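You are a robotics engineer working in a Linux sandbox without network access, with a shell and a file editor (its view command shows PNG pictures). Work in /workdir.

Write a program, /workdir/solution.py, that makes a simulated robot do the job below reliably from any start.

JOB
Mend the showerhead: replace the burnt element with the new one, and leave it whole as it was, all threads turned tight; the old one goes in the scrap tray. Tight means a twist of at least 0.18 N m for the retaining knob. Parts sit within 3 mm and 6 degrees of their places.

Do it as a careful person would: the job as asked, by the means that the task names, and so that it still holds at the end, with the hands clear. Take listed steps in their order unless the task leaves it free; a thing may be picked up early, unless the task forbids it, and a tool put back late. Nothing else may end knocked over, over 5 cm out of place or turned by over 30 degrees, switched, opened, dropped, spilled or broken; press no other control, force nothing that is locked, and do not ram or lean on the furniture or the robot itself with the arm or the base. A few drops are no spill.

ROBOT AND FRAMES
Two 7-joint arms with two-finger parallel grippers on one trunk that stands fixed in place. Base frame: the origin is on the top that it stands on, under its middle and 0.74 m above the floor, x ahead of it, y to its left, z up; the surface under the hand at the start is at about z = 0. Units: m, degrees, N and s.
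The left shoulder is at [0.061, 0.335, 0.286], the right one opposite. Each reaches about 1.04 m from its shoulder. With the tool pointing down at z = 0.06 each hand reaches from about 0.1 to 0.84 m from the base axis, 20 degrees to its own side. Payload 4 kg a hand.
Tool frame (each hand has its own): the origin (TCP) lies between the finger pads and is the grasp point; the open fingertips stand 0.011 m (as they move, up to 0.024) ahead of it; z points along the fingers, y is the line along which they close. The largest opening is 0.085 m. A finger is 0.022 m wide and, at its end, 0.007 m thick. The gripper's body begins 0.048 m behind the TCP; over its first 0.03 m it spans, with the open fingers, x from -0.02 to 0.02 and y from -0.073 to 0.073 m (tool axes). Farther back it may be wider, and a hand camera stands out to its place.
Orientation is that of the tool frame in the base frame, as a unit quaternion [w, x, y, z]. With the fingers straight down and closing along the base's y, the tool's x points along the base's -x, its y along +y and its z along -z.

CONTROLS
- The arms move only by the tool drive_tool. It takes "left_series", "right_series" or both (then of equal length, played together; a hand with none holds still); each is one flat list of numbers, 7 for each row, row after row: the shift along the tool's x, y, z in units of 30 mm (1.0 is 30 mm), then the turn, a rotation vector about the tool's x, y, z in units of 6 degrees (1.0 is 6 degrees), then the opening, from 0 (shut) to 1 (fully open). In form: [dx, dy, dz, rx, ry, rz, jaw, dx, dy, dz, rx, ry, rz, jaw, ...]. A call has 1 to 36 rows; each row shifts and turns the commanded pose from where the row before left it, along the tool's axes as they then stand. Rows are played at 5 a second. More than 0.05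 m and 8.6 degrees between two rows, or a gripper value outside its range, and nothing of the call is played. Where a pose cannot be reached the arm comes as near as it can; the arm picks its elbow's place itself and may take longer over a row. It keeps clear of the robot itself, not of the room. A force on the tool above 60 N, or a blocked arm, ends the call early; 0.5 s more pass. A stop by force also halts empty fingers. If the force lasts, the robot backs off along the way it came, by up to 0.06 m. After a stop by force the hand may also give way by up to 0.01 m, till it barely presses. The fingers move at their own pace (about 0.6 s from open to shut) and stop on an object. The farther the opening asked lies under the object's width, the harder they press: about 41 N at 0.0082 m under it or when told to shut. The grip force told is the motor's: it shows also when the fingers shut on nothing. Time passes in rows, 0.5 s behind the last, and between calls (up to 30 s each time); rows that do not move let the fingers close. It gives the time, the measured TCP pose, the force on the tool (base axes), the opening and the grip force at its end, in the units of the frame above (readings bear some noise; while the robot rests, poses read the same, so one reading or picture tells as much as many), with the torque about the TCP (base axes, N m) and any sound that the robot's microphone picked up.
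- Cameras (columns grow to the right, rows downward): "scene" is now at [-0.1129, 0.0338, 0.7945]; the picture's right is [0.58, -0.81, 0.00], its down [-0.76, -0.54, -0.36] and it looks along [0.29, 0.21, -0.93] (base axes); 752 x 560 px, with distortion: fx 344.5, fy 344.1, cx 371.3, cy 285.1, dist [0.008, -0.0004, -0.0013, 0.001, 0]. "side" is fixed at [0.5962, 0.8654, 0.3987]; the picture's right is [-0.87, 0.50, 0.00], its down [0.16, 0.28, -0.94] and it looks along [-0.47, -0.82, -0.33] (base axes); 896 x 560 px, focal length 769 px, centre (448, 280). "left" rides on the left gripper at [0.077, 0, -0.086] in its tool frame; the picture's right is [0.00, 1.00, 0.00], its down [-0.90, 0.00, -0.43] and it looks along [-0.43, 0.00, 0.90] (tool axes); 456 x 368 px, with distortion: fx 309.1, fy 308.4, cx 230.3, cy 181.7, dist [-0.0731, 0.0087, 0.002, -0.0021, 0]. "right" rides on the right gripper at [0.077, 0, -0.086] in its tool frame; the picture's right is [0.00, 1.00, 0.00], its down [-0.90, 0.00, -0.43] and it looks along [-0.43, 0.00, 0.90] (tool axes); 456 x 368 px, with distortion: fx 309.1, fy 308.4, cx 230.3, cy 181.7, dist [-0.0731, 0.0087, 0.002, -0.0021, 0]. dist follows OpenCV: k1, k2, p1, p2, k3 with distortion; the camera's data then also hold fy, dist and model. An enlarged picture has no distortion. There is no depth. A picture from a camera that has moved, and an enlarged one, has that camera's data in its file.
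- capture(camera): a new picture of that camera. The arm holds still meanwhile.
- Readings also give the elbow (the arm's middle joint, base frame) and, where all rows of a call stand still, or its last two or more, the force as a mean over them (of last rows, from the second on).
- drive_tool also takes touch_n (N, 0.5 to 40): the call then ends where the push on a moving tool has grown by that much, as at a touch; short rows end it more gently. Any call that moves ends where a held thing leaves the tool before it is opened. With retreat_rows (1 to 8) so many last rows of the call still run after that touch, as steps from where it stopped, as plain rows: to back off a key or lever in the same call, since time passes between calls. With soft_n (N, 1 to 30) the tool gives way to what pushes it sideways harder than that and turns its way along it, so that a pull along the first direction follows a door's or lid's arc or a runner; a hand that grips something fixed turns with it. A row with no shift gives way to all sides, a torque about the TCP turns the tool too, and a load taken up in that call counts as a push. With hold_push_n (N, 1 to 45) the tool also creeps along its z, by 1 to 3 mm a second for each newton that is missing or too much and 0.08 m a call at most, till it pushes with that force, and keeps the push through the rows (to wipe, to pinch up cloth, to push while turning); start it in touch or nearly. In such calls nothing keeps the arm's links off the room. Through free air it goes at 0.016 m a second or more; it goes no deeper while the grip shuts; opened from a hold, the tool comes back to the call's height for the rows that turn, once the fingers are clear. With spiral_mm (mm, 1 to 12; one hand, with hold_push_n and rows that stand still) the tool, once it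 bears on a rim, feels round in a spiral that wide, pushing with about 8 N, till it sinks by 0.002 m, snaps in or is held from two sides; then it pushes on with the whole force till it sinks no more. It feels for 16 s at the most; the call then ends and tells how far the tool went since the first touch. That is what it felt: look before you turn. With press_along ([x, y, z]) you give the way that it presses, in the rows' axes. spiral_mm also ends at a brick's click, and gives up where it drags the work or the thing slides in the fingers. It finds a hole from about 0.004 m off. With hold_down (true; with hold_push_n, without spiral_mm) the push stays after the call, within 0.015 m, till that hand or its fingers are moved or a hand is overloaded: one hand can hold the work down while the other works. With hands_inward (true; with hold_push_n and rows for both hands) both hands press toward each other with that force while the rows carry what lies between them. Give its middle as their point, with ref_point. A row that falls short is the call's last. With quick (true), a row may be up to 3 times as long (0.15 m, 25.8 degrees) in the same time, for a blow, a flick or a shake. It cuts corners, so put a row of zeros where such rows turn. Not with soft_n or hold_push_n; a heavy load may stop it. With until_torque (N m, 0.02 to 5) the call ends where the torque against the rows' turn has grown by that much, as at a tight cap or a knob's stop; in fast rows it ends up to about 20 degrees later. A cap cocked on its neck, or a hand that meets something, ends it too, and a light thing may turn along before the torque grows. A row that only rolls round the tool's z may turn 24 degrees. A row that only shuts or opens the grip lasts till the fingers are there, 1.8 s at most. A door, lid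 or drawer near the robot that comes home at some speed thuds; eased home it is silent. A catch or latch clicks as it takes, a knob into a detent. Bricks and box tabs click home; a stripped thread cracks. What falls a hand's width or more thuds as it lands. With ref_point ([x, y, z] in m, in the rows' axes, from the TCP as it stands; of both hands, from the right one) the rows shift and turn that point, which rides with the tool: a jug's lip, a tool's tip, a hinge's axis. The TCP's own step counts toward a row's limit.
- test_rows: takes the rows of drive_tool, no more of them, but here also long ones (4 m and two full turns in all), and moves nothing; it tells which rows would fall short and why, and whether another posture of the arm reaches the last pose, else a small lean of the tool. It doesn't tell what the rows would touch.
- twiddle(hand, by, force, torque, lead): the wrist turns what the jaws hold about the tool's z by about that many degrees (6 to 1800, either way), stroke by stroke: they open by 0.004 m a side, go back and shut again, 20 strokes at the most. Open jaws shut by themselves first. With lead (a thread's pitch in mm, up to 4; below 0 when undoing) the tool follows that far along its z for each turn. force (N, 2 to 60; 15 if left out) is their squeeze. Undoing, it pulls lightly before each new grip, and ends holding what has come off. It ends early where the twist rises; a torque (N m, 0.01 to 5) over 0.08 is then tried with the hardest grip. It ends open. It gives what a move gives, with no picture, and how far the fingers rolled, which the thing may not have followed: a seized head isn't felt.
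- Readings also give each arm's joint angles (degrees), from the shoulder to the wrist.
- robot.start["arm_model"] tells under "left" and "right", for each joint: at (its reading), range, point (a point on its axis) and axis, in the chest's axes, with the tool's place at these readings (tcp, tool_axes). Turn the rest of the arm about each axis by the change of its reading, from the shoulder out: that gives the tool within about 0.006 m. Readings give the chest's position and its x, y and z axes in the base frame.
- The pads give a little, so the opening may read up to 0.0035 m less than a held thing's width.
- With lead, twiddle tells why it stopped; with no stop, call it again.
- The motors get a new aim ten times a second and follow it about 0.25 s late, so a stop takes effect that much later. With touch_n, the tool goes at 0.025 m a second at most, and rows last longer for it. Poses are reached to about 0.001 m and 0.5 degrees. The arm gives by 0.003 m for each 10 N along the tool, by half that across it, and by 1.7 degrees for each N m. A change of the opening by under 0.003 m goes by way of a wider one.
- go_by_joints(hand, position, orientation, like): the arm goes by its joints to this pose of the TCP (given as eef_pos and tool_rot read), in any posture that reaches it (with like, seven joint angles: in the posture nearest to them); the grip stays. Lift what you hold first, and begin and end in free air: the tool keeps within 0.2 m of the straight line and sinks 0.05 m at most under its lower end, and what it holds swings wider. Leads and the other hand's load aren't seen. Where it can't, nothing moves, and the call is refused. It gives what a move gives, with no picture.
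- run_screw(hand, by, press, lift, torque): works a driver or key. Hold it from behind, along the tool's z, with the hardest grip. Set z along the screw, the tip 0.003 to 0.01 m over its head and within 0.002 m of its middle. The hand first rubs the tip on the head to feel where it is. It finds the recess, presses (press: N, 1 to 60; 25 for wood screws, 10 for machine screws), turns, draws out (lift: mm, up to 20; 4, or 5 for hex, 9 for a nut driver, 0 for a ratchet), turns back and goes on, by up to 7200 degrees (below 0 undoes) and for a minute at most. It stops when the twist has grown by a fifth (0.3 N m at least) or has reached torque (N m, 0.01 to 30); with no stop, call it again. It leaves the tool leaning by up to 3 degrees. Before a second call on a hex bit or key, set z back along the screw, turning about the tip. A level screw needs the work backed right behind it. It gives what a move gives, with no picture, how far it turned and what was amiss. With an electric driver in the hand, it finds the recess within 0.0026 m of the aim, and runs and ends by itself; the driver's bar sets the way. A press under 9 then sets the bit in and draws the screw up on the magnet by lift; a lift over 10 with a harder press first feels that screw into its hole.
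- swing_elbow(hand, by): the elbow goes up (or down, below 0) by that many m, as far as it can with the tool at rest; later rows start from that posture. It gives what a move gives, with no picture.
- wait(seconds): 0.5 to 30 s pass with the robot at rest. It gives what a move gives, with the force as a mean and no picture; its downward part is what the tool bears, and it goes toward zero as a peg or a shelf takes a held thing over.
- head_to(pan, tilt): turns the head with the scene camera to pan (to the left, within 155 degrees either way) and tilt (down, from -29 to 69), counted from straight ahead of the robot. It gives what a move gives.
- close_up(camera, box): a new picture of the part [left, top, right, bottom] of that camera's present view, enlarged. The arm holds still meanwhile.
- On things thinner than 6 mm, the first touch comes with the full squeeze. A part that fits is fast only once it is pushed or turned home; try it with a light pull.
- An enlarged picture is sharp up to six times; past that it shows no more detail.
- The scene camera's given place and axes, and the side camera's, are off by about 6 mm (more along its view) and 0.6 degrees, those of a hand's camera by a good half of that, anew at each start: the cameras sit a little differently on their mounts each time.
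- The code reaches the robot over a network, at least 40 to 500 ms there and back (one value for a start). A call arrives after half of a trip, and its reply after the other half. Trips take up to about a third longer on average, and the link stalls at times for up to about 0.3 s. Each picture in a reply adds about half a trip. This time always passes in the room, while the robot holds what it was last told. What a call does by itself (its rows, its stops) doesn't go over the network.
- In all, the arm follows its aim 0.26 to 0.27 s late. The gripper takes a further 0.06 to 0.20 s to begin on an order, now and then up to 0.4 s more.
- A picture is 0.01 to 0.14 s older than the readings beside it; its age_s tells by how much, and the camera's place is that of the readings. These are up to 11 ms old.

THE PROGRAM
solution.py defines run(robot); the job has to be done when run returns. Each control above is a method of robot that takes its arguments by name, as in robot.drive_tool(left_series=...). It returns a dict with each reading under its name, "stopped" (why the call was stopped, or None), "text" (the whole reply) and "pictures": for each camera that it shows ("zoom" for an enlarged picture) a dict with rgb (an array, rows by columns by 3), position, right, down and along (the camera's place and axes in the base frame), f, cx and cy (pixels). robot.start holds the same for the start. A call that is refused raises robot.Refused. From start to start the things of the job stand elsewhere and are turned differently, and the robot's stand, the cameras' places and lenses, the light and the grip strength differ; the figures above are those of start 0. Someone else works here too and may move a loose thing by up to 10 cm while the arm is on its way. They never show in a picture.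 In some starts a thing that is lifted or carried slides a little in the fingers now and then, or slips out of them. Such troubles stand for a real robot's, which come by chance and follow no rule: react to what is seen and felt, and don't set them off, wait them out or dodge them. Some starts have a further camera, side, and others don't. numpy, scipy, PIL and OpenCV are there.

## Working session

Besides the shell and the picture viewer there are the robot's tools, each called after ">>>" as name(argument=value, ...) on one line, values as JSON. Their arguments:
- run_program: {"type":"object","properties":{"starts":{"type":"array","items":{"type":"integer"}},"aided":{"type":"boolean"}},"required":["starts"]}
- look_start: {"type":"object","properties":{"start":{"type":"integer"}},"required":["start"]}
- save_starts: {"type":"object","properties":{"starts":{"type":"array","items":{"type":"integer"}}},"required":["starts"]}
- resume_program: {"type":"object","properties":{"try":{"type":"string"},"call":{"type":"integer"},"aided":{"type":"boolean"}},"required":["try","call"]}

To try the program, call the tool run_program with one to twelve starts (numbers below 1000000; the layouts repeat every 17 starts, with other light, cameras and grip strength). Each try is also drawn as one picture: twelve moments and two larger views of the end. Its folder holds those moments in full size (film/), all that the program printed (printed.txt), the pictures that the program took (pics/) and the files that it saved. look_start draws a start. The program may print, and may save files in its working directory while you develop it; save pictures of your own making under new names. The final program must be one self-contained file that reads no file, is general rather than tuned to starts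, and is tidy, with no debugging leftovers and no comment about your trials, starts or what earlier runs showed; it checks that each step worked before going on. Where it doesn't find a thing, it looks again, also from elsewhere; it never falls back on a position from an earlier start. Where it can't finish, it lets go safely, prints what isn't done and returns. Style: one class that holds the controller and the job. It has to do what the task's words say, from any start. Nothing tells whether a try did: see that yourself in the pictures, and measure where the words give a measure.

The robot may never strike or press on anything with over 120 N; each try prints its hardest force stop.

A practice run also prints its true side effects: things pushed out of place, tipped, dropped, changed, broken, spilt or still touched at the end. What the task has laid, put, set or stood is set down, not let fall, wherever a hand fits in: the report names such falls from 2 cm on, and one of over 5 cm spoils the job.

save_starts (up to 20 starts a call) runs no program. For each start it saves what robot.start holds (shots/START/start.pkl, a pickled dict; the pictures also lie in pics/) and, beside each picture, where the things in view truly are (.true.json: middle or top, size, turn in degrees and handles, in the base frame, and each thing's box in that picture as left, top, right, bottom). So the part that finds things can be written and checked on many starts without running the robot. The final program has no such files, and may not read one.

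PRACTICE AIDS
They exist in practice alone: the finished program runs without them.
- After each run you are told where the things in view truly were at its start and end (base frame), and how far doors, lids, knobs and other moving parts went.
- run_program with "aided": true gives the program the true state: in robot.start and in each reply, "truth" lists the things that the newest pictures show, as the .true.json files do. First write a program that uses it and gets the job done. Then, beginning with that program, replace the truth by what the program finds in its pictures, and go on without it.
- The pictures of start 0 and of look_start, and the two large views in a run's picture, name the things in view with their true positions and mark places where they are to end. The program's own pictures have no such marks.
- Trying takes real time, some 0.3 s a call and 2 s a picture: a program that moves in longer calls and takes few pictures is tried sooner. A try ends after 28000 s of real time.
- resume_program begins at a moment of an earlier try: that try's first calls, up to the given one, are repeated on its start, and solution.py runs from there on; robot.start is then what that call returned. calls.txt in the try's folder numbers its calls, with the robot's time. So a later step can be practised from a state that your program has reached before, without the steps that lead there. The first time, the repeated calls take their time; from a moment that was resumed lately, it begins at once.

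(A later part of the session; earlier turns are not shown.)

```bash
cd /workdir; cat src/e_find.py
```

```text
    # ------------------------------------------------------------ finding things

    @staticmethod
    def chroma(view):
        """The logs of red and of blue over green, and that of green."""
        return np.dstack([view.log[..., ::2] - view.log[..., 1:2], view.log[..., 1]])

    def learn_table_colour(self, hand, views):
        """The table's colour in this hand's camera: the most common one on the plane of the table."""
        points = self.grid(0.4, 0.01)
        points = points[points[:, 0] > 0.0]
        samples = np.vstack([
            self.sample(self.chroma(view), self.project(view, points[self.visible(view, points, self.fingers(view))]))
            for view in views])
        counts, reds, blues = np.histogram2d(*samples.T[:2], bins=np.arange(-1.0, 1.0, 0.03))
        red, blue = np.unravel_index(ndimage.gaussian_filter(counts, 1.0).argmax(), counts.shape)
        near = np.linalg.norm(samples[:, :2] - [reds[red], blues[blue]] - 0.015, axis=1) < 0.1
        self.table_colour[hand] = np.median(samples[near], axis=0)

    def coloured(self, view, colour):
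        """A picture that is 1 where the view has this colour."""
        *middle, tolerance, darkest, lightest = COLOURS[colour]
        shades = self.chroma(view) - self.table_colour[view.hand]
        return ((np.linalg.norm(shades[..., :2] - middle, axis=2) < tolerance)
                & (shades[..., 2] > darkest) & (shades[..., 2] < lightest)).astype(np.float32)

    def seat(self, name, rod=None):
        """Where the foot of the body or of a part is when it sits on the showerhead."""
        return np.r_[(self.rod if rod is None else rod)[:2], 0.0 if name == "body" else PARTS[name].seat]

    def held_pose(self, hand):
        """The foot and the axis of what a hand holds."""
        tcp, tool = self.measured(hand)
        return tcp + tool @ self.held[hand].foot, tool @ self.held[hand].axis

    def hiders(self, hand, name, foot):
        """The solids that may hide a thing at this place from a hand's camera."""
        held = self.held[hand]
        solids = self.solids(held.name, *self.held_pose(hand)) if held else []
        solids += [(np.r_[arm.base, 0.0], UP, 0.3, 0.046) for arm in self.arms.values()]
        rod = foot if name in ("body", "pipe", *self.stack) else self.rod
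        for other in ("body", *self.stack) if rod is not None else ():
            solids += self.solids(other, self.seat(other, rod)) if other != name else []
        return solids

    def face_points(self, name):
        height, inner, outer = SHAPES[name].face
        return np.array([[*(self.heading(30.0 * k) * (outer if k % 2 else inner)), height] for k in range(12)])

    def has_colour(self, view, name, foot):
        points = foot + self.face_points(name)
        points = points[self.visible(view, points, [*self.fingers(view), *self.hiders(view.hand, name, foot)])]
        colour = self.sample(self.coloured(view, SHAPES[name].colour), self.project(view, points))
        return len(points) >= 3 and colour.mean() > 0.45

    def confirm(self, view, name, foot, reach, rises=None):
        """The fit of an upright thing that is expected within reach of a place, if it is there; else None."""
        rises = rises or ([0.0] if view.hand in self.mount else CAMERA_DOUBT)
        found = self.fit_standing(view, name, foot, reach, self.hiders(view.hand, name, foot), rises)
        good = found.score > GOOD_FIT and found.points >= 25 and self.has_colour(view, name, found.foot)
        return found if good else None

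    def foot_on_rod(self, view, name):
        """Where the foot of a part on the rod is, at its seat or above it; None if it is not there."""
        foot, hiders = self.seat(name), self.hiders(view.hand, name, self.rod)
        shift, _ = self.search(view, name, foot, UP, np.arange(-0.003, 0.016, 0.0005)[:, None] * UP, hiders)
        found = self.fit(view, name, foot + shift, UP, np.eye(3, 6) * [[0.0005], [0.0005], [0.005]], hiders)
        return found.foot if found.score > GOOD_FIT and self.has_colour(view, name, found.foot) else None

    def find(self, view, name, height):
        """The best fit of an upright thing with its foot at this height, anywhere in the picture; else None."""
        shape, (rows, columns) = SHAPES[name], view.rgb.shape[:2]
        pixels = np.mgrid[0:columns:2, 0:rows:2].reshape(2, -1).T
        feet = self.on_plane(view, pixels, (height + shape.face[0]) * UP) - shape.face[0] * UP
        possible = (np.abs(feet[:, 0] - 0.3) < 0.35) & (np.abs(feet[:, 1]) < 0.62)
        taken = [(place, PARTS[other].radius) for other, place in self.loose.items() if other != name]
        taken += [(POST_BALLS[0], 0.05), *((arm.base, 0.05) for arm in self.arms.values())]
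        if self.rod is not None and name not in ("body", *self.stack):
            taken.append((self.rod, 0.055))
        for place, radius in taken:
            possible &= np.linalg.norm(feet[:, :2] - place[:2], axis=1) > radius
        feet = feet[possible]
        faces = self.project(view, feet[:, None] + self.face_points(name))
        feet = feet[self.sample(self.coloured(view, shape.colour), faces).mean(1) > 0.5]
        if len(feet) == 0:
            return None
        circle = np.array([[*self.heading(angle), 0.0] for angle in np.arange(0.0, 360.0, 18.0)])
        rings = [z * UP + radius * circle for z, radius in shape.rings if z > shape.face[0] - 0.006]
        ways = np.tile(np.cross(UP, circle), (len(rings), 1))
        scores = self.edge_support(view, feet[:, None] + np.vstack(rings), ways).mean(1)
        fits = []
        while scores.max() > 0.15 and len(fits) < 4:
            foot = feet[scores.argmax()]
            scores[np.linalg.norm(feet - foot, axis=1) < 0.012] = 0.0
            fits.append(self.confirm(view, name, foot, 0.004, CAMERA_DOUBT[1:4]))
        return max(filter(None, fits), key=self.merit, default=None)

    def fit_resting(self, view, name, place, axis, hiders):
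        """The fit of a part that rests near a place, about along this axis. It also tells the part's place."""
        freedom = np.diag([0.005, 0.005, 0.002, 0.0, 0.0, 0.1])[[0, 1, 2, 5]]
        found = self.fit(view, name, self.resting_foot(name, place, axis), axis, freedom, hiders)
        found.place = np.r_[(found.foot + PARTS[name].height / 2.0 * found.axis)[:2], place[2]]
        return found

    def find_fallen(self, view, name):
        """The best fit of a part that rests on an end or on its side, anywhere in the picture; else None."""
        points = np.dstack([self.map_points(), np.full(MAP_SHAPE, PARTS[name].radius)])
        cells = self.sample(self.coloured(view, SHAPES[name].colour) * self.unhidden(view, name),
                            self.project(view, points))
        spots = (ndimage.gaussian_filter(cells, 2.5) - ndimage.gaussian_filter(cells, 7.0)) * (
            self.ground <= CLUTTER_HEIGHT)
        axes = [UP, -UP, *(np.r_[self.heading(angle), 0.0] for angle in range(0, 180, 10))]
        shifts, hiders, fits = self.grid(0.024, 0.0012), self.hiders(view.hand, name, None), []
        while spots.max() > 0.12 and len(fits) < 12:
            place = np.r_[points[np.unravel_index(spots.argmax(), MAP_SHAPE)][:2], TRAY_FLOOR / 2.0]
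            spots[np.linalg.norm(points[..., :2] - place[:2], axis=-1) < 0.03] = 0.0
            starts = [(*self.search(view, name, self.resting_foot(name, place, axis), axis, shifts, hiders), axis)
                      for axis in axes]
            fits += [self.fit_resting(view, name, place + shift, axis, hiders)
                     for shift, _, axis in sorted(starts, key=lambda start: -start[1])[:4]]
        found = max(fits, key=self.merit, default=None)
        return found if found and self.merit(found) > FALLEN_FIT else None

    def tell_ends(self, view, name, found):
        """The fit of a fallen part in a close picture, with its axis toward its top; None if it is not borne out."""
        hiders, sides = self.hiders(view.hand, name, None), []
        for axis in (found.axis, -found.axis):
            side = self.fit_resting(view, name, found.place, axis, hiders)
            marks = self.outline(view, name, side.foot, side.axis, hiders, END_MARKS[name])
            side.evidence = (self.edge_support(view, *marks) - 0.4).sum() + 3.0 * (axis @ self.fallen.get(name, UP))
            sides.append(side)
        found = max(sides, key=lambda side: side.evidence)
        found.sides = sides
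        return found if found.score > GOOD_FIT else None

    def fit_pipe(self, view, rod):
        """The direction in which the pipe leaves the showerhead, and the merit of that fit."""
        foot, hiders = np.r_[rod[:2], PIPE_HEIGHT], self.hiders(view.hand, "pipe", rod)
        pale, blocking = self.coloured(view, "pale"), [*hiders, *self.fingers(view)]

        def stripe(angle):
            along, aside = np.r_[self.heading(angle), 0.0], np.r_[self.heading(angle + 90.0), 0.0]
            middles = foot + np.outer(np.linspace(0.07, 0.115, 8), along)
            points = middles[:, None] + np.outer([-0.02, -0.008, 0.008, 0.02], aside)
            shown = self.visible(view, points.reshape(-1, 3), blocking).reshape(-1, 4)
            return (self.sample(pale, self.project(view, points)) * shown * [-1, 1, 1, -1]).sum()

        def support(angle):
            points, ways = self.outline(view, "pipe", foot, np.r_[self.heading(angle), 0.0], hiders)
            return self.edge_support(view, points, ways).sum()

        rough = max(range(-180, 180, 3), key=stripe)
        if stripe(rough) < 3.0:
            return rough, 0.0
        angle = max(rough + np.arange(-5.0, 5.1, 0.7), key=support)
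        freedom = [[0, 0, 0, 0, 0, 0.05], [0.001, 0, 0, 0, 0, 0], [0, 0.001, 0, 0, 0, 0]]
        found = self.fit(view, "pipe", foot, np.r_[self.heading(angle), 0.0], freedom, hiders)
        return self.bearing(found.foot[:2] + 0.1 * found.axis[:2] - rod[:2]), self.merit(found)

    def find_tray(self, view, colour):
        """The cells of the map that a tray of this colour covers, as far as the picture shows it; else None."""
        points = np.dstack([self.map_points(), np.full(MAP_SHAPE, TRAY_HEIGHT / 2.0)])
        cells = self.sample(self.coloured(view, colour), self.project(view, points)) > 0.5
        labels, count = ndimage.label(ndimage.binary_opening(cells, iterations=2))
        if count == 0:
            return None
        hull = cv2.convexHull(np.argwhere(labels == np.bincount(labels[labels > 0]).argmax())[:, ::-1].astype(np.int32))
        short, long = sorted(MAP_CELL * np.array(cv2.minAreaRect(hull)[1]))
        return cv2.fillConvexPoly(np.zeros(MAP_SHAPE, np.uint8), hull, 1) > 0 if 0.06 < short and long < 0.19 else None

    # -------------------------------------------------------- filling in the map

    def unhidden(self, view, without=None):
        """A picture that is 0 where the hand and the things with known places, but for one, cover the table."""
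        solids = self.fingers(view) + self.hiders(view.hand, None, None)
        if self.rod is not None:
            solids += self.solids("pipe", np.r_[self.rod, PIPE_HEIGHT], np.r_[self.heading(self.pipe), 0.0])
        for name, place in self.loose.items():
            solids += self.solids(name, place) if name != without else []
        mask = np.ones(view.rgb.shape[:2], np.float32)
        angles = np.linspace(0.0, 2.0 * np.pi, 16, endpoint=False)[:, None]
        for foot, axis, length, radius in solids:
            first, second = self.across(axis)
            ring = foot + (radius + 0.01) * (np.cos(angles) * first + np.sin(angles) * second)
            pixels = self.project(view, np.vstack([ring - 0.005 * axis, ring + (length + 0.01) * axis]))
            cv2.fillConvexPoly(mask, cv2.convexHull(np.clip(pixels, -1e4, 1e4).astype(np.int32)), 0.0)
        return mask

    def strange_cells(self, view):
        """The cells, apart from those round the showerhead, where a picture shows neither table nor a known thing."""
        strange = cv2.erode(1.0 - self.coloured(view, "nearly table"), np.ones((4, 4))) * self.unhidden(view)
        cells = self.sample(strange, self.project(view, np.dstack([self.map_points(), np.zeros(MAP_SHAPE)]))) > 0.5
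        from_rod, from_pipe = self.showerhead_distance()
        return cells & (from_rod > 0.085) & (from_pipe > 0.045)

    def add_to_map(self, view):
        """Where a picture shows the bare table, nothing stands anywhere along the line of sight."""
        bare = cv2.erode(self.coloured(view, "table"), np.ones((5, 5))) * self.unhidden(view)
        for level, height in enumerate(OPEN_LEVELS):
            pixels = self.project(view, np.dstack([self.map_points(), np.full(MAP_SHAPE, height)]))
            self.open_at[level] |= self.sample(bare, pixels) > 0.5
        self.covered |= self.strange_cells(view)
        for colour in ("red", "yellow"):
            cells = self.find_tray(view, colour)
            if cells is not None:
                self.in_tray |= cells
        self.open_at[0] &= ~self.in_tray
        self.update_ground()

    def update_ground(self):
        """Heights from the lines of sight. What ends the bare table ahead, like the leaflet, rises from its edge."""
        carved = np.where(self.open_at.any(0), OPEN_LEVELS[self.open_at.argmax(0)], CLUTTER_HEIGHT) * self.covered
        ahead = self.map_points()[..., 0]
        edge = np.maximum((ahead * ndimage.binary_opening(self.open_at[0], np.ones((1, 7)))).max(0), LEAFLET_FROM)
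        self.ground = np.maximum(carved, np.minimum(LEAFLET_SLOPE * (ahead - edge), LEAFLET_HEIGHT))
        near_tray = ndimage.binary_dilation(self.in_tray, iterations=3)
        self.ground[near_tray] = np.minimum(self.ground[near_tray], TRAY_HEIGHT)
        self.ground[self.in_tray] = TRAY_HEIGHT

    # --------------------------------------------------------------- calibration

    def fit_mount(self, hand, views, name, foot):
        """The correction of a camera's place with which its pictures of one thing agree; None if they don't."""
        mount, doubt = np.zeros(6), np.array([0.0035, 0.0035, 0.006] + [0.006] * 3 + [0.02] * 2)

        def errors(unknowns):
            changes, columns = unknowns * doubt, [unknowns * 0.3]
            for view, scale, points, normals, targets, weights in sights:
                self.remount(view, changes[:6])
                misses = ((self.project(view, foot + np.r_[changes[6:], 0.0] + points) - targets) * normals).sum(1)
                columns.append(np.arcsinh(misses * scale / 0.0002) * np.sqrt(8.0 * weights / weights.sum()))
            return np.concatenate(columns)

        for reach, rises in ((0.018, CAMERA_DOUBT), (0.003, [0.0])):
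            fits = [(view, self.confirm(view, name, foot, reach, rises)) for view in views]
            fits = [(view, found) for view, found in fits if found and found.score > SURE_FIT - 0.05]
            if len(fits) < 3:
                return None
            sights = []
            for view, found in fits:
                points, *rest = self.matches(view, name, found.foot, UP, self.hiders(hand, name, found.foot), 0.0006)
                scale = np.linalg.norm(found.foot - view.origin) / view.focal[0]
                sights.append((view, scale, points - found.foot, *rest))
            changes = optimize.least_squares(errors, np.r_[mount, 0.0, 0.0] / doubt).x * doubt
            mount, foot = changes[:6], foot + np.r_[changes[6:], 0.0]
            for view in views:
                self.remount(view, mount)
        return mount if max(np.linalg.norm(found.foot - foot) for _, found in fits) < 0.0015 else None

    def fit_held(self, hand):
        """See how the part sits between the fingers. Tell whether it was seen."""
        held = self.held[hand]
        part, (foot, axis), (tcp, tool) = PARTS[held.name], self.held_pose(hand), self.measured(hand)
        view = self.close_up(hand, foot + part.height / 2.0 * axis, part.radius + 0.022)
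        shifts = self.grid(0.016, 0.001, tool[:, 0], tool[:, 2])
        sliding = np.c_[(tool * [0.005, 0.0005, 0.005]).T, np.zeros((3, 3))]
        tipping = np.vstack([sliding, np.r_[np.zeros(3), 0.03 * tool[:, 1]]])
        fits = []
        for lean in HELD_LEANS[:1] if held.name == "knob" else HELD_LEANS:
            leaning = self.turn(np.radians(lean) * tool[:, 1]) @ axis
            lowered = foot + part.height * (axis - leaning)
            shift, _ = self.search(view, held.name, lowered, leaning, shifts)
            found = self.fit(view, held.name, lowered + shift, leaning, tipping if lean else sliding)
            fits.append((found.score - (TILT_DOUBT + 0.003 * abs(lean) if lean else 0.0), found))
        found = max(fits, key=lambda fit: fit[0])[1]
        if found.score > GOOD_FIT:
            held.foot, held.axis = tool.T @ (found.foot - tcp), tool.T @ found.axis
        return found.score > GOOD_FIT
```

```bash
cd /workdir; cat src/f_look.py
```

```text
    # ------------------------------------------------------------------- looking

    def look_around(self, hand, poses):
        """Pictures from a hand's place of rest and from those of the poses that it can reach."""
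        self.go_to_rest(OTHER[hand])
        self.go_to_rest(hand)
        yield self.capture(hand)
        for x, y, z, turn, tilt in poses:
            pose = np.array([x, y * SIDE[hand], z, 180.0 + turn * SIDE[hand], tilt])
            way = self.route(hand, pose, pose)
            if way is not None:
                self.drive(hand, way + [pose])
                yield self.capture(hand)

    def look_again(self, hand):
        """Pictures from where the hand is, from higher up, and then from all over the table."""
        yield self.capture(hand)
        start = self.aim[hand]
        for aside in (0.0, 0.08, -0.08):
            pose = self.raised(start + np.r_[aside * self.heading(start[3] + 90.0), 0.0, 0.0, -start[4]], 0.33)
            way = self.route(hand, pose, pose)
            if way is not None:
                self.drive(hand, way + [pose])
                yield self.capture(hand)
        for poses in SURVEYS:
            for looker in (hand, OTHER[hand]):
                yield from self.look_around(looker, poses)

    def find_showerhead(self, view):
        """The merit of the fit, the place of the rod and the direction of the pipe; else None."""
        name = self.top_shape()
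        if "knob" in self.stack:
            knob = self.find(view, "knob", PARTS["knob"].seat)
            found = knob and self.confirm(view, name, self.seat(name, knob.foot), 0.012)
        else:
            found = self.find(view, name, self.seat(name)[2])
        if not found or found.score < SURE_FIT:
            return None
        pipe, merit = self.fit_pipe(view, found.foot)
        return (self.merit(found) + merit, found.foot[:2], pipe) if merit > 0.1 else None

    def find_loose(self, view, name):
        """The fit of a part that stands on the table or in a tray; else None."""
        found = self.find(view, name, TRAY_FLOOR / 2.0)
        if not found or found.score < SURE_FIT:
            return None
        found.foot[2] = TRAY_FLOOR / 2.0
        return found

    def find_scrap_tray(self, view):
        cells = self.find_tray(view, "red")
        return cells if cells is not None and self.depth(cells).max() > 0.042 else None

    def shows_scrap(self, view):
        """Whether a picture shows the scrap tray with something in it as dark and as large as the burnt element."""
        tray = self.find_scrap_tray(view)
        if tray is None:
            return False
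        inside = self.map_points()[self.depth(tray) > 0.008]
        points = np.c_[inside, np.full(len(inside), TRAY_HEIGHT)]
        points = points[self.visible(view, points, self.fingers(view))]
        return np.sum(self.sample(self.coloured(view, "dark"), self.project(view, points)) > 0.5) > 15

    def survey(self):
        """Find the showerhead, the new element and the scrap tray, and map the table."""
        for hand in HANDS:
            self.move_to_height(hand, max(self.aim[hand][2], 0.36))
        for hand in sorted(HANDS, key=lambda hand: -SIDE[hand] * self.aim[hand][1]):
            self.go_to_rest(hand)
        views = []
        for poses in SURVEYS:
            for hand in HANDS:
                views += self.look_around(hand, poses)
                self.learn_table_colour(hand, [view for view in views if view.hand == hand])
            heads = list(filter(None, map(self.find_showerhead, views)))
            if heads:
                _, self.rod, self.pipe = max(heads, key=lambda head: head[0])
                self.found_at = self.rod
            elements = list(filter(None, (self.find_loose(view, "new element") for view in views)))
            trays = [cells for cells in map(self.find_scrap_tray, views) if cells is not None]
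            if heads and elements and trays:
                self.loose["new element"] = max(elements, key=self.merit).foot
                self.tray = max(trays, key=np.sum)
                for view in views:
                    self.add_to_map(view)
                return
        things = (("the showerhead", heads), ("the new element", elements), ("the scrap tray", trays))
        raise RuntimeError(" and ".join(name for name, found in things if not found) + " could not be found")

    def search_for(self, hand, name, finder):
        """What the finder makes of the first picture that shows the thing."""
        for view in self.look_again(hand):
            found = finder(view)
            if found is not None:
                return found
        raise RuntimeError(f"the {name} could not be found")

    def calibrate(self, hand, name, foot):
        """Look at a thing from two heights and several sides, to learn where the camera sits on the hand."""
        start, views = self.aim[hand], []
        middle, radius = foot + SHAPES[name].face[0] * UP, max(radius for _, radius in SHAPES[name].rings) + 0.018
        for rise, turn in ((0.06, 0.0), (0.0, 0.0), (0.0, 64.0), (0.0, -64.0)):
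            for share in (1.0, 0.5):
                pose = start + share * np.array([0.0, 0.0, rise, turn, 0.0])
                way = self.route(hand, pose, pose)
                if way is not None:
                    self.drive(hand, way + [pose])
                    views.append(self.close_up(hand, middle, radius))
                    break
        self.travel(hand, start)
        mount = self.fit_mount(hand, views, name, foot)
        if mount is not None:
            self.mount[hand] = mount

    def top_shape(self):
        return "rose" if "rose" in self.stack else "body"

    def measure_rod(self, radius=0.07):
        """Measure the rod's place from where the worker is. Give the picture, or None if the rod is not there."""
        name = self.top_shape()
        view = self.close_up(self.worker, np.r_[self.rod, SHAPES[name].face[0] + self.seat(name)[2]], radius)
        found = self.confirm(view, name, self.seat(name), 0.016)
        if found:
            self.rod = found.foot[:2]
        return view if found else None

    def follow_showerhead(self):
        _, self.rod, self.pipe = self.search_for(self.worker, "showerhead", self.find_showerhead)
        self.found_at = self.rod

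    def hover_pose(self):
        """The pose in which the worker hovers over the rod."""
        pose = self.over_rod(self.worker, self.rod_yaw)
        if pose is None:
            hand, self.worker = self.worker, None
            raise RuntimeError(f"the {hand} hand can not get at the showerhead")
        self.rod_yaw = pose[3]
        return self.raised(pose, self.hover_height(self.worker))

    def hover_height(self, hand):
        return max(HOVER_HEIGHT, self.travel_height(hand))

    def view_showerhead(self):
        """Bring the worker over the showerhead and measure it. A wide load stays aside, out of the camera's way."""
        hand = self.worker
        radius = PARTS[self.held[hand].name].radius if self.held[hand] else 0.0
        for _ in range(3):
            self.go_to_rest(OTHER[hand])
            hover = self.hover_pose()
            aside = hover + np.r_[(radius + 0.015) * self.heading(hover[3]), 0.0, 0.0, 0.0]
            if radius < 0.03 or not self.try_travel(hand, aside, hover):
                self.travel(hand, hover, self.raised(hover, PARTS["new element"].seat + PARTS["new element"].grip))
            if not self.measure_rod():
                self.follow_showerhead()
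            elif hand in self.mount:
                return
            else:
                self.calibrate(hand, self.top_shape(), self.seat(self.top_shape()))
        raise RuntimeError("the showerhead could not be measured")

    def find_on_rod(self, name):
        """Look for a part on the rod, from other sides too if need be. Give its foot, or None."""
        hand, part = self.worker, PARTS[name]
        self.go_to_rest(OTHER[hand])
        for turn in (60.0, -120.0, 60.0):
            self.travel(hand, self.hover_pose())
            self.measure_rod()
            foot = self.foot_on_rod(self.close_up(hand, self.seat(name) + part.height * UP, part.radius + 0.015), name)
            if foot is not None:
                return foot
            self.rod_yaw += turn
        return None

    def find_lost(self):
        """Look for the part that has left the fingers: first on the rod, and then on the table."""
        hand, name = self.lost
        self.loose.pop(name, None)
        self.fallen.pop(name, None)
        self.stack += [] if name in self.stack else [name]
        if self.find_on_rod(name) is None:
            self.stack.remove(name)
            self.find_on_table(hand, name)
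        self.lost = None

    def look_choices(self, hand, place):
        """Poses, with their costs, from which a hand's camera looks at a place from the side and above."""
        lens, choices = self.lenses[hand], []
        for height in (LOOK_HEIGHT, HOVER_HEIGHT):
            for cost, pose in self.pose_choices(hand, place, height, tilts=(0.0, -15.0)):
                eye, sight = (self.tool_axes(pose) @ np.c_[lens.origin, lens.axes[:, 2]]).T
                pose[:2] -= (eye - sight * (height + eye[2] - TRAY_HEIGHT) / sight[2])[:2]
                choices.append((cost + 10.0 * height, pose))
        return choices

    def view_fallen(self, name, place):
        """Look closely at a place where a part may lie in any way. Note how it lies, and tell whether it is there."""
        for hand in (self.worker, OTHER[self.worker]):
            choice = self.best_pose(hand, self.look_choices(hand, place), self.room())
            if choice is None:
                continue
            self.go_to_rest(OTHER[hand])
            self.jaw[hand] = 1.0
            found = self.try_travel(hand, choice[1], choice[1]) and self.find_fallen(self.capture(hand), name)
            found = found and self.tell_ends(self.close_up(hand, found.place + 0.02 * UP, 0.045), name, found)
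            if found:
                self.loose[name], self.fallen[name] = found.place, found.axis
                return True
        return False

    def find_on_table(self, hand, name):
        """Look all over the table for a part that has fallen, and closely at whatever seems to be it."""
        def finder(view):
            found = self.find_fallen(view, name)
            return found if found and self.view_fallen(name, found.place) else None

        if name in END_MARKS:
            self.search_for(hand, name, finder)
        else:
            self.loose[name] = self.search_for(hand, name, partial(self.find_loose, name=name)).foot

    def view_pipe(self):
        """Measure the showerhead with its pipe from above, and end over the rod with the elbow up."""
        hand = self.worker
        for _ in range(3):
            self.go_to_rest(OTHER[hand])
            hover = self.hover_pose()
            high = self.raised(hover + np.r_[0.04 * self.heading(self.pipe), 0.0, 0.0, 0.0], 0.27)
            if not self.travel_by_joints(hand, high, hover, ELBOW_CHOICES):
                self.travel(hand, high, hover)
            view = self.measure_rod(radius=0.13)
            pipe, merit = self.fit_pipe(view, self.rod) if view else (None, 0.0)
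            if merit > 0.1:
                self.pipe = pipe
                return self.view_showerhead()
            self.follow_showerhead()
        raise RuntimeError("the showerhead's pipe could not be measured")

    def is_bare(self, hand, place, radius):
        """Look at the table round a place, and enter in the map what stands there."""
        distance = np.linalg.norm(self.map_points() - place[:2], axis=-1)
        taken = self.strange_cells(self.capture(hand)) & (distance < radius + 0.03)
        self.open_at &= ~taken
        self.covered |= taken
        self.update_ground()
        return np.sum(taken & (distance < radius)) < 3
```

```bash
cd /workdir; cat src/g_handle.py
```

```text
    # ---------------------------------------------------------- handling the parts

    @staticmethod
    def grip_height(name, tilt):
        """The TCP's height over a part's foot; a leaning hand reaches deeper."""
        return PARTS[name].grip - 0.00023 * abs(tilt)

    @staticmethod
    def open_for(name):
        return (PARTS[name].width + FINGER_ROOM) / FULL_OPENING

    @staticmethod
    def half_height(name, axis):
        """How high a part's middle is over its lowest point."""
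        return PARTS[name].height / 2.0 * abs(axis[2]) + PARTS[name].radius * np.hypot(*axis[:2])

    def resting_foot(self, name, place, axis):
        """Where the foot of a part is that rests with its middle over this place."""
        return place + self.half_height(name, axis) * UP - PARTS[name].height / 2.0 * axis

    def leaning_axis(self, yaw, lean):
        return -self.tool_axes([0.0, 0.0, 0.0, yaw, lean])[:, 2]

    def holds(self, hand, name):
        return abs(self.state[hand + "_width"] - PARTS[name].width) < 0.0045

    def grasp(self, hand, name, foot):
        """Grasp an upright part, as the hand is now turned."""
        yaw, tilt = self.aim[hand][3:]
        self.grasp_at(hand, name, np.r_[foot + self.grip_height(name, tilt) * UP, yaw, tilt], foot, UP, 0.002)

    def grasp_at(self, hand, name, pose, foot, axis, leeway):
        """Come down to within leeway of a pose, and shut the fingers on a part that has this foot and axis."""
        self.jaw[hand] = self.open_for(name)
        top = foot[2] + PARTS[name].height / 2.0 * axis[2] + self.half_height(name, axis)
        top = max(top, ROD_TOP) if name in self.stack else top
        self.ease_down(hand, self.raised(pose, max(pose[2] + 0.028, top + TIP_AHEAD + 0.004)))
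        if self.move(hand, pose, step=0.005, touch_n=6.0) and self.aim[hand][2] > pose[2] + leeway:
            raise RuntimeError(f"the fingers met something on the way down to the {name}")
        self.set_jaw(hand, 0.0)
        if not self.holds(hand, name):
            self.set_jaw(hand, PARTS[name].width + FINGER_ROOM)
            raise RuntimeError(f"the fingers missed the {name}")
        tcp, tool = self.measured(hand)
        self.held[hand] = SimpleNamespace(name=name, foot=tool.T @ (foot - tcp) * [1.0, 0.0, 1.0],
                                          axis=self.tool_axes(pose).T @ axis)

    def let_go(self, hand):
        """Open the fingers, and tell where the part's foot stands."""
        foot = self.held_pose(hand)[0]
        name, self.held[hand] = self.held[hand].name, None
        self.set_jaw(hand, PARTS[name].width + FINGER_ROOM)
        return foot

    def upright_tilt(self, hand):
        """The hand's tilt at which what it holds stands upright."""
        axis = self.held[hand].axis
        return np.degrees(np.arctan2(axis[0], -axis[2]))

    def carrying_pose(self, hand, foot, yaw, lean=0.0):
        """The pose in which the held part has its foot at this place."""
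        pose = np.array([0.0, 0.0, 0.0, yaw, self.upright_tilt(hand) + lean])
        pose[:3] = foot - self.tool_axes(pose) @ self.held[hand].foot
        return pose

    def resting_pose(self, hand, place, yaw, lean):
        """The pose in which the held part, leaning this much, rests on a place."""
        foot = self.resting_foot(self.held[hand].name, place, self.leaning_axis(yaw, lean))
        return self.carrying_pose(hand, foot, yaw, lean)

    def lower(self, hand, pose, slowly_from):
        """Lower the held part to the pose, slowly from this far above. Tell how much higher it came to rest."""
        self.ease_down(hand, self.raised(pose, pose[2] + slowly_from))
        self.move(hand, self.raised(pose, pose[2] - 0.006), step=0.004, touch_n=4.0)
        return self.measured(hand)[0][2] - pose[2]

    def set_down(self, hand, place, yaw, lean):
        """Set the held part on a place. If it rests too high, as on some other thing, keep it and tell False."""
        name = self.held[hand].name
        leeway = 0.005 if hand in self.mount and self.fit_held(hand) else MOST_SLIDE
        if self.lower(hand, self.resting_pose(hand, place, yaw, lean), 0.025) > leeway:
            return False
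        axis = self.leaning_axis(yaw, lean)
        self.loose[name] = np.r_[(self.let_go(hand) + PARTS[name].height / 2.0 * axis)[:2], place[2]]
        if name in self.fallen or abs(lean) > 45.0:
            self.fallen[name] = axis
        return True

    def lift(self, hand, foot_height):
        rise = foot_height - self.held_pose(hand)[0][2]
        self.move_to_height(hand, self.aim[hand][2] + max(rise, 0.0), step=0.008)

    def reach_for(self, hand, name, tilts):
        """The cost and the pose for grasping a loose part; else None."""
        foot = self.loose[name]
        like = self.parked_yaw.get((hand, name))
        choices = [choice for tilt in tilts
                   for choice in self.pose_choices(hand, foot, foot[2] + self.grip_height(name, tilt), like, [tilt])]
        return (self.best_pose(hand, choices, self.room([name]))
                or self.best_pose(hand, [(cost + 2.0, pose) for cost, pose in choices], self.room([name, "clutter"])))

    def hover_over(self, hand, name, pose):
        """Go over a loose part, so low that a leaning hand's camera has it in view. Give its fit, or None."""
        foot, part = self.loose[name], PARTS[name]
        in_view = pose[2] + 0.06 / max(np.sin(np.radians(-pose[4])), 0.1)
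        self.go_to_rest(OTHER[hand])
        self.travel(hand, self.raised(pose, min(HOVER_HEIGHT, in_view)), pose)
        view = self.close_up(hand, foot + part.height * UP, part.radius + 0.03)
        return self.confirm(view, name, foot, 0.016, [-0.001, 0.001] if hand in self.mount else None)

    def pick_up(self, hand, name, pose):
        """Look at a loose part and take it, unless it turns out to be elsewhere."""
        expected, found = self.loose[name], self.hover_over(hand, name, pose)
        if found and hand not in self.mount:
            self.calibrate(hand, name, np.r_[found.foot[:2], expected[2]])
            found = self.hover_over(hand, name, pose)
        if not found:
            found = self.search_for(hand, name, partial(self.find_loose, name=name))
            self.loose[name] = found.foot
            if np.linalg.norm(found.foot[:2] - expected[:2]) > 0.008:
                return
            found = self.hover_over(hand, name, pose) or found
        foot = np.r_[found.foot[:2], np.clip(found.foot[2], 0.0, TRAY_FLOOR)]
        self.grasp(hand, name, foot)
        del self.loose[name]
        self.lift(hand, foot[2] + 0.03)

    def fetch(self, hand, name):
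        """Take a loose part with the hand upright. One that can't be had so is first put on a free place."""
        for _ in range(5):
            if self.held[OTHER[hand]]:
                self.park(OTHER[hand], taker=hand)
            if self.held[hand] and (self.held[hand].name != name or abs(self.upright_tilt(hand)) > MOST_TILT):
                self.park(hand, taker=hand)
            if self.held[hand]:
                return
            upright = self.reach_for(hand, name, [0.0])
            options = [(upright[0] - 1.5, hand, upright[1])] if upright else []
            if not upright or upright[0] > 1.5:
                for helper, extra in ((hand, 0.0), (OTHER[hand], 1.0)):
                    found = self.reach_for(helper, name, GRASP_TILTS)
                    options += [(found[0] + extra, helper, found[1])] if found else []
            if not options:
                raise RuntimeError(f"neither hand can get at the {name}")
            _, helper, pose = min(options, key=lambda option: option[0])
            self.pick_up(helper, name, pose)
        raise RuntimeError(f"the {name} could not be picked up")

    def free_place(self, hand, taker, lean):
        """The place and yaw for setting the held part on the bare table, off the holder's way and in taker's reach."""
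        name, points, room = self.held[hand].name, self.map_points(), self.room()
        part = PARTS[name]
        spare = self.depth(self.open_at[0] & (self.heights() == 0.0)) - part.radius
        from_rod, from_way = self.showerhead_distance(HOLDER_WAY)
        crowding = np.maximum(0.028 - spare, 0.0) + np.maximum(0.075 + part.radius - from_way, 0.0)
        cost = 3.0 * from_rod + 50.0 * crowding + 10.0 * spare
        cost[(spare < 0.01) | (from_way < 0.035 + part.radius) | (points[..., 0] < 0.02 + part.radius)] = np.inf
        if "new element" in self.loose:
            cost[np.linalg.norm(points - self.loose["new element"][:2], axis=-1) < 0.06 + part.radius] = np.inf
        best = (np.inf, None, None)
        while cost.min() < best[0]:
            cell = np.unravel_index(cost.argmin(), MAP_SHAPE)
            place, place_cost = np.r_[points[cell], 0.0], cost[cell]
            cost[np.linalg.norm(points - place[:2], axis=-1) < 0.025] = np.inf
            choices = [(effort, self.resting_pose(hand, place, pose[3], lean))
                       for effort, pose in self.pose_choices(hand, place, 0.0)]
            found = self.best_pose(hand, choices, room)
            taken = found and self.best_pose(
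                taker, self.turning_choices(taker, name, place, self.leaning_axis(found[1][3], lean)) if lean
                else self.pose_choices(taker, place, part.grip), room)
            if taken and place_cost + taken[0] + found[0] < best[0]:
                best = (place_cost + taken[0] + found[0], place, found[1][3])
        if best[1] is None:
            raise RuntimeError(f"there is no free place for the {name}")
        return best[1:]

    def park(self, hand, taker):
        """Set the held part down on a free place: upright if the hand can lean that far, else on its side or top."""
        name, tilt = self.held[hand].name, self.upright_tilt(hand)
        lean = next(lean for lean in (0.0, 90.0, -90.0, 180.0, -180.0) if TILT_RANGE[0] < tilt + lean < TILT_RANGE[1])
        for _ in range(5):
            place, yaw = self.free_place(hand, taker, lean)
            pose = self.resting_pose(hand, place, yaw, lean)
            self.go_to_rest(OTHER[hand])
            if (self.try_travel(hand, self.raised(pose, self.hover_height(hand)), pose)
                    and self.is_bare(hand, place, PARTS[name].radius + 0.005)
                    and self.set_down(hand, place, yaw, lean)):
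                self.parked_yaw[hand, name] = yaw
                return
            self.open_at[0] &= np.linalg.norm(self.map_points() - place[:2], axis=-1) > PARTS[name].radius
        raise RuntimeError(f"the {name} could not be set down")

    def reach_tray(self, hand):
        """The cost and the pose for standing the burnt element in the scrap tray; else None."""
        depth = self.depth(self.tray)
        height = TRAY_FLOOR + PARTS["burnt element"].grip
        inner = np.argwhere(depth > min(0.04, depth.max() - 0.008))
        cells = [tuple(cell) for cell in inner if not np.any(cell % 2)]
        choices = [(cost + 30.0 * (depth.max() - depth[cell]), pose) for cell in cells[::len(cells) // 12 + 1]
                   for cost, pose in self.pose_choices(hand, self.map_points()[cell], height, None, TRAY_TILTS)[::2]]
        return self.best_pose(hand, choices, self.room(["burnt element"]))

    # --------------------------------------------------- standing up a fallen part

    def turning_choices(self, hand, name, place, axis, tilts=TURNING_TILTS):
        """Poses, with their costs, for grasping a fallen part across its axis. Best is a hand that leans to its top."""
        middle = self.facing_out(hand, place)
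        height = place[2] + max(LOWEST_GRIP, self.half_height(name, axis) + 0.008)
        half_width = PARTS[name].radius if abs(axis[2]) > 0.5 else PARTS[name].height / 2.0
        choices = []
        for _, pose in self.pose_choices(hand, place, height, middle + self.wrap(self.bearing(axis) - middle), tilts):
            if abs(self.heading(pose[3] + 90.0) @ axis[:2]) < 0.1:
                leaning = np.clip(pose[4] / 30.0, -1.0, 1.0) * self.heading(pose[3])
                pose[:2] += max(LOWEST_GRIP - half_width, 0.008) * leaning
                cost = abs(pose[3] - middle) / 90.0 + 0.4 * tilts.index(pose[4]) + 4.0 * (leaning @ axis[:2] < -0.1)
                choices.append((cost, pose))
        return choices

    def reach_fallen(self, name):
        """Go over a fallen part, to turn it or, if it is hemmed in, to take it away. Give the hand and its grasp."""
        place, axis = self.loose[name], self.fallen[name]
        for tilts, without, margin in ((TURNING_TILTS, [name], 0.0), (GRASP_TILTS, [name, "clutter"], TRAY_HEIGHT)):
            for hand in (self.worker, OTHER[self.worker]):
                choices = self.turning_choices(hand, name, place + margin * UP, axis, tilts)
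                found = self.best_pose(hand, choices, self.room(without))
                if found:
                    pose = self.raised(found[1], found[1][2] - margin)
                    self.go_to_rest(OTHER[hand])
                    if self.try_travel(hand, self.raised(pose, HOVER_HEIGHT), pose):
                        return hand, pose
        raise RuntimeError(f"neither hand can get at the fallen {name}")

    def stand_up(self, name):
        """Turn a fallen part, a quarter turn at a time, till it is seen to stand upright."""
        for _ in range(6):
            for hand in HANDS:
                if self.held[hand]:
                    self.park(hand, taker=hand)
            if not self.view_fallen(name, self.loose[name]):
                self.lost = (self.worker, name)
                raise RuntimeError(f"the {name} is not where it was")
            place, axis = self.loose[name], self.fallen[name]
            if axis[2] > 0.5:
                del self.fallen[name]
                return
            hand, pose = self.reach_fallen(name)
            self.grasp_at(hand, name, pose, self.resting_foot(name, place, axis), axis, TRAY_HEIGHT)
            del self.loose[name]
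            self.move_to_height(hand, self.aim[hand][2] + 0.03, step=0.008)
        raise RuntimeError(f"the {name} could not be stood up")

    # ----------------------------------------------------------- holding the pipe

    def shift_showerhead(self):
        """Slide the showerhead by its top part to the place nearby where the hands have the most room."""
        hand, name = self.worker, self.stack[-1]
        from_rod, from_pipe = self.showerhead_distance()
        outline, room = self.map_points()[(from_rod < 0.055) | (from_pipe < 0.015)], self.room(["showerhead"])[0]
        goals = [self.found_at + MOST_SHIFT * self.heading(angle) for angle in range(0, 360, 30)]
        goals = [goal for goal in goals if room[self.map_cells(outline + goal - self.rod)].min() > 0.005]
        merits = [self.room_merit(goal, {}) for goal in goals]
        if max(merits, default=-np.inf) > -np.inf:
            self.view_showerhead()
            self.grasp(hand, name, self.seat(name))
            shift = goals[np.argmax(merits)] - self.rod
            self.move(hand, self.aim[hand] + np.r_[shift, 0.0, 0.0, 0.0], step=0.004, touch_n=15.0)
            self.rod = self.let_go(hand)[:2]

    def make_room(self):
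        """Clear the loose parts from the holder's way; if they are not what hinders, shift the showerhead."""
        hand, from_way = self.worker, self.showerhead_distance(HOLDER_WAY)[1]
        if self.room_merit(self.rod, self.loose) > -np.inf:
            return
        if self.held[hand]:
            self.park(hand, taker=hand)
        if self.room_merit(self.rod, {}) == -np.inf:
            return self.shift_showerhead()
        gaps = {name: from_way[self.map_cells(place)] - PARTS[name].radius for name, place in self.loose.items()}
        for name in sorted(gaps, key=gaps.get):
            if name != "burnt element" and self.room_merit(self.rod, self.loose) == -np.inf:
                self.fetch(hand, name)
                self.park(hand, taker=hand)

    def hold_pipe(self):
        """Take the pipe with the other hand while the worker waits over the rod."""
        hand, holder = self.worker, OTHER[self.worker]
        self.view_pipe()
        plan = self.plan_hold(hand, self.joints(hand), self.aim[hand])
        if plan is None:
            self.make_room()
            self.worker = None
            raise RuntimeError("the hands have no room to work at the showerhead together")
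        self.move(hand, np.r_[self.rod, HOVER_HEIGHT, plan.wait_yaw, 0.0])
        self.jaw[holder] = PIPE_OPENING / FULL_OPENING
        planned, grip = self.rod, self.pipe_pose(plan.lean)
        plan.retreat = self.pipe_pose(plan.lean, PIPE_APPROACH)
        if not self.travel_by_joints(holder, plan.retreat, grip, [plan.elbow_out]):
            raise RuntimeError(f"the {holder} hand has no free way to the pipe")
        self.hold = plan
        if not self.measure_rod() or np.linalg.norm(self.rod - planned) > 0.004:
            raise RuntimeError("the showerhead has been moved")
        self.move(holder, self.pipe_pose(plan.lean, 0.04))
        if self.move(holder, grip, step=0.006, touch_n=6.0):
            raise RuntimeError("the fingers met something on the way to the pipe")
        if abs(self.set_jaw(holder, 0.0) - PIPE_WIDTH) > 0.004:
            raise RuntimeError("the fingers missed the pipe")
        view = self.measure_rod()
        if not view:
            raise RuntimeError("the showerhead could not be measured")
        return view

    def release_pipe(self):
        """Raise the worker to where it waits, and take the holder away."""
        hand, holder = OTHER[self.hold.holder], self.hold.holder
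        waiting = np.r_[self.aim[hand][:3], self.hold.wait_yaw, self.aim[hand][4]]
        self.move(hand, waiting)
        self.move_to_height(hand, max(waiting[2], self.hover_height(hand)), step=0.03)
        self.set_jaw(holder, PIPE_OPENING)
        self.move(holder, self.hold.retreat, step=0.03)
        self.hold = None
        self.go_to_rest(holder)

    # ------------------------------------------------------------------ the knob

    def grasp_knob(self, view):
        """Take the knob where the picture shows it on its thread. Give its place."""
        foot = self.foot_on_rod(view, "knob")
        if foot is None:
            raise RuntimeError("the knob is not on the rod")
        foot[2] = np.clip(foot[2], PARTS["knob"].seat, THREAD_START)
        self.grasp(self.worker, "knob", foot)
        self.held[self.worker].foot = PARTS["knob"].grip * UP
        return foot

    def turn_knob(self, foot, yaw, step=ROLL_STEP, **options):
        """Turn the held knob along its thread. Give its new place, and whether the torque ended the turn."""
        hand = self.worker
        start = self.aim[hand][3]
        yaws = np.linspace(start, yaw, 1 + int(np.ceil(abs(yaw - start) / step - 1e-6)))
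        follow = self.carrying_pose(hand, foot + PITCH * (yaw - start) / 360.0 * UP, yaw)
        stopped = self.drive(hand, [*(self.carrying_pose(hand, foot, turned) for turned in yaws), follow], **options)
        return foot + PITCH * (self.aim[hand][3] - start) / 360.0 * UP, stopped

    def regrip_knob(self, foot, yaw):
        """Open the fingers, roll the hand to this yaw and take the knob again, in its middle."""
        hand, grip = self.worker, PARTS["knob"].grip
        start = np.r_[foot + grip * UP, self.aim[hand][3], 0.0]
        roll = [self.aim[hand], *self.line(self.aim[hand], start), start,
                *self.line(start, np.r_[start[:3], yaw, 0.0], turn=ROLL_STEP)]
        self.held[hand] = None
        self.drive(hand, roll + roll[-1:] * 2, [self.open_for("knob")] * len(roll) + [0.0] * 2)
        if not self.holds(hand, "knob"):
            raise RuntimeError("the fingers missed the knob")
        self.held[hand] = SimpleNamespace(name="knob", foot=grip * UP, axis=-UP)

    def knob_is_on_thread(self):
        """Try the held knob with a light pull."""
        hand = self.worker
        rest = self.aim[hand]
        for rise in (0.002, 0.004):
            self.drive(hand, [self.raised(rest, rest[2] + rise)] * 3)
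            pull = -self.mean_force(hand)[2]
            if pull > 3.0:
                break
        self.drive(hand, [rest])
        return pull > 3.0

    def lift_knob(self):
        """Lift the held knob off the rod if its thread lets it go. Tell whether it is off."""
        hand = self.worker
        rest = self.aim[hand]
        if self.knob_is_on_thread() or self.move_to_height(hand, rest[2] + 0.016, step=0.003, touch_n=5.0):
            self.move(hand, rest, step=0.004)
            return False
        return True

    def tighten_knob(self, foot):
        """Turn the seated knob on, slowly, as far as the pads take it along. Tell whether it measures tight."""
        hand, (low, high) = self.worker, self.hold.stroke
        if self.aim[hand][3] < low + 3.0 * LAST_TURN:
            self.regrip_knob(foot, min(low + 5.0 * LAST_TURN, high))
        twists = []
        for _ in range(3):
            self.drive(hand, self.line(self.aim[hand], self.aim[hand] - [0.0, 0.0, 0.0, LAST_TURN, 0.0], turn=4.0))
            twists.append(self.state[hand + "_ft_torque"][2])
        return np.median(twists) >= TIGHT_TORQUE

    def try_thread(self, place, yaw):
        """Set the held knob on the rod at this place and turn it under a light push. Tell whether the thread took."""
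        hand, foot = self.worker, np.r_[place, THREAD_START]
        rest = self.lower(hand, self.carrying_pose(hand, foot, yaw), 0.014)
        pressed = max(min(rest - 0.0015, -0.001), rest - 0.005)
        self.turn_knob(foot + pressed * UP, yaw - THREAD_TURN, step=8.0)
        self.move_to_height(hand, self.measured(hand)[0][2])
        if self.knob_is_on_thread():
            return True
        self.lift(hand, THREAD_START + 0.014)
        return False

    def start_thread(self):
        """Get the held knob onto its thread, trying round the rod's middle if need be."""
        hand = self.worker
        yaw = max(self.hold.wait_yaw, self.hold.stroke[0] + THREAD_TURN)
        for radius, count in THREAD_SEARCHES:
            self.move(hand, np.r_[self.rod, HOVER_HEIGHT, yaw, 0.0], step=0.008, still=1)
            self.measure_rod()
            self.fit_held(hand)
            places = [self.rod] + [self.rod + radius * self.heading(yaw + 360.0 * k / count) for k in range(count)]
            if any(self.try_thread(place, yaw) for place in places):
                return
        raise RuntimeError("the knob did not take on the thread")
```

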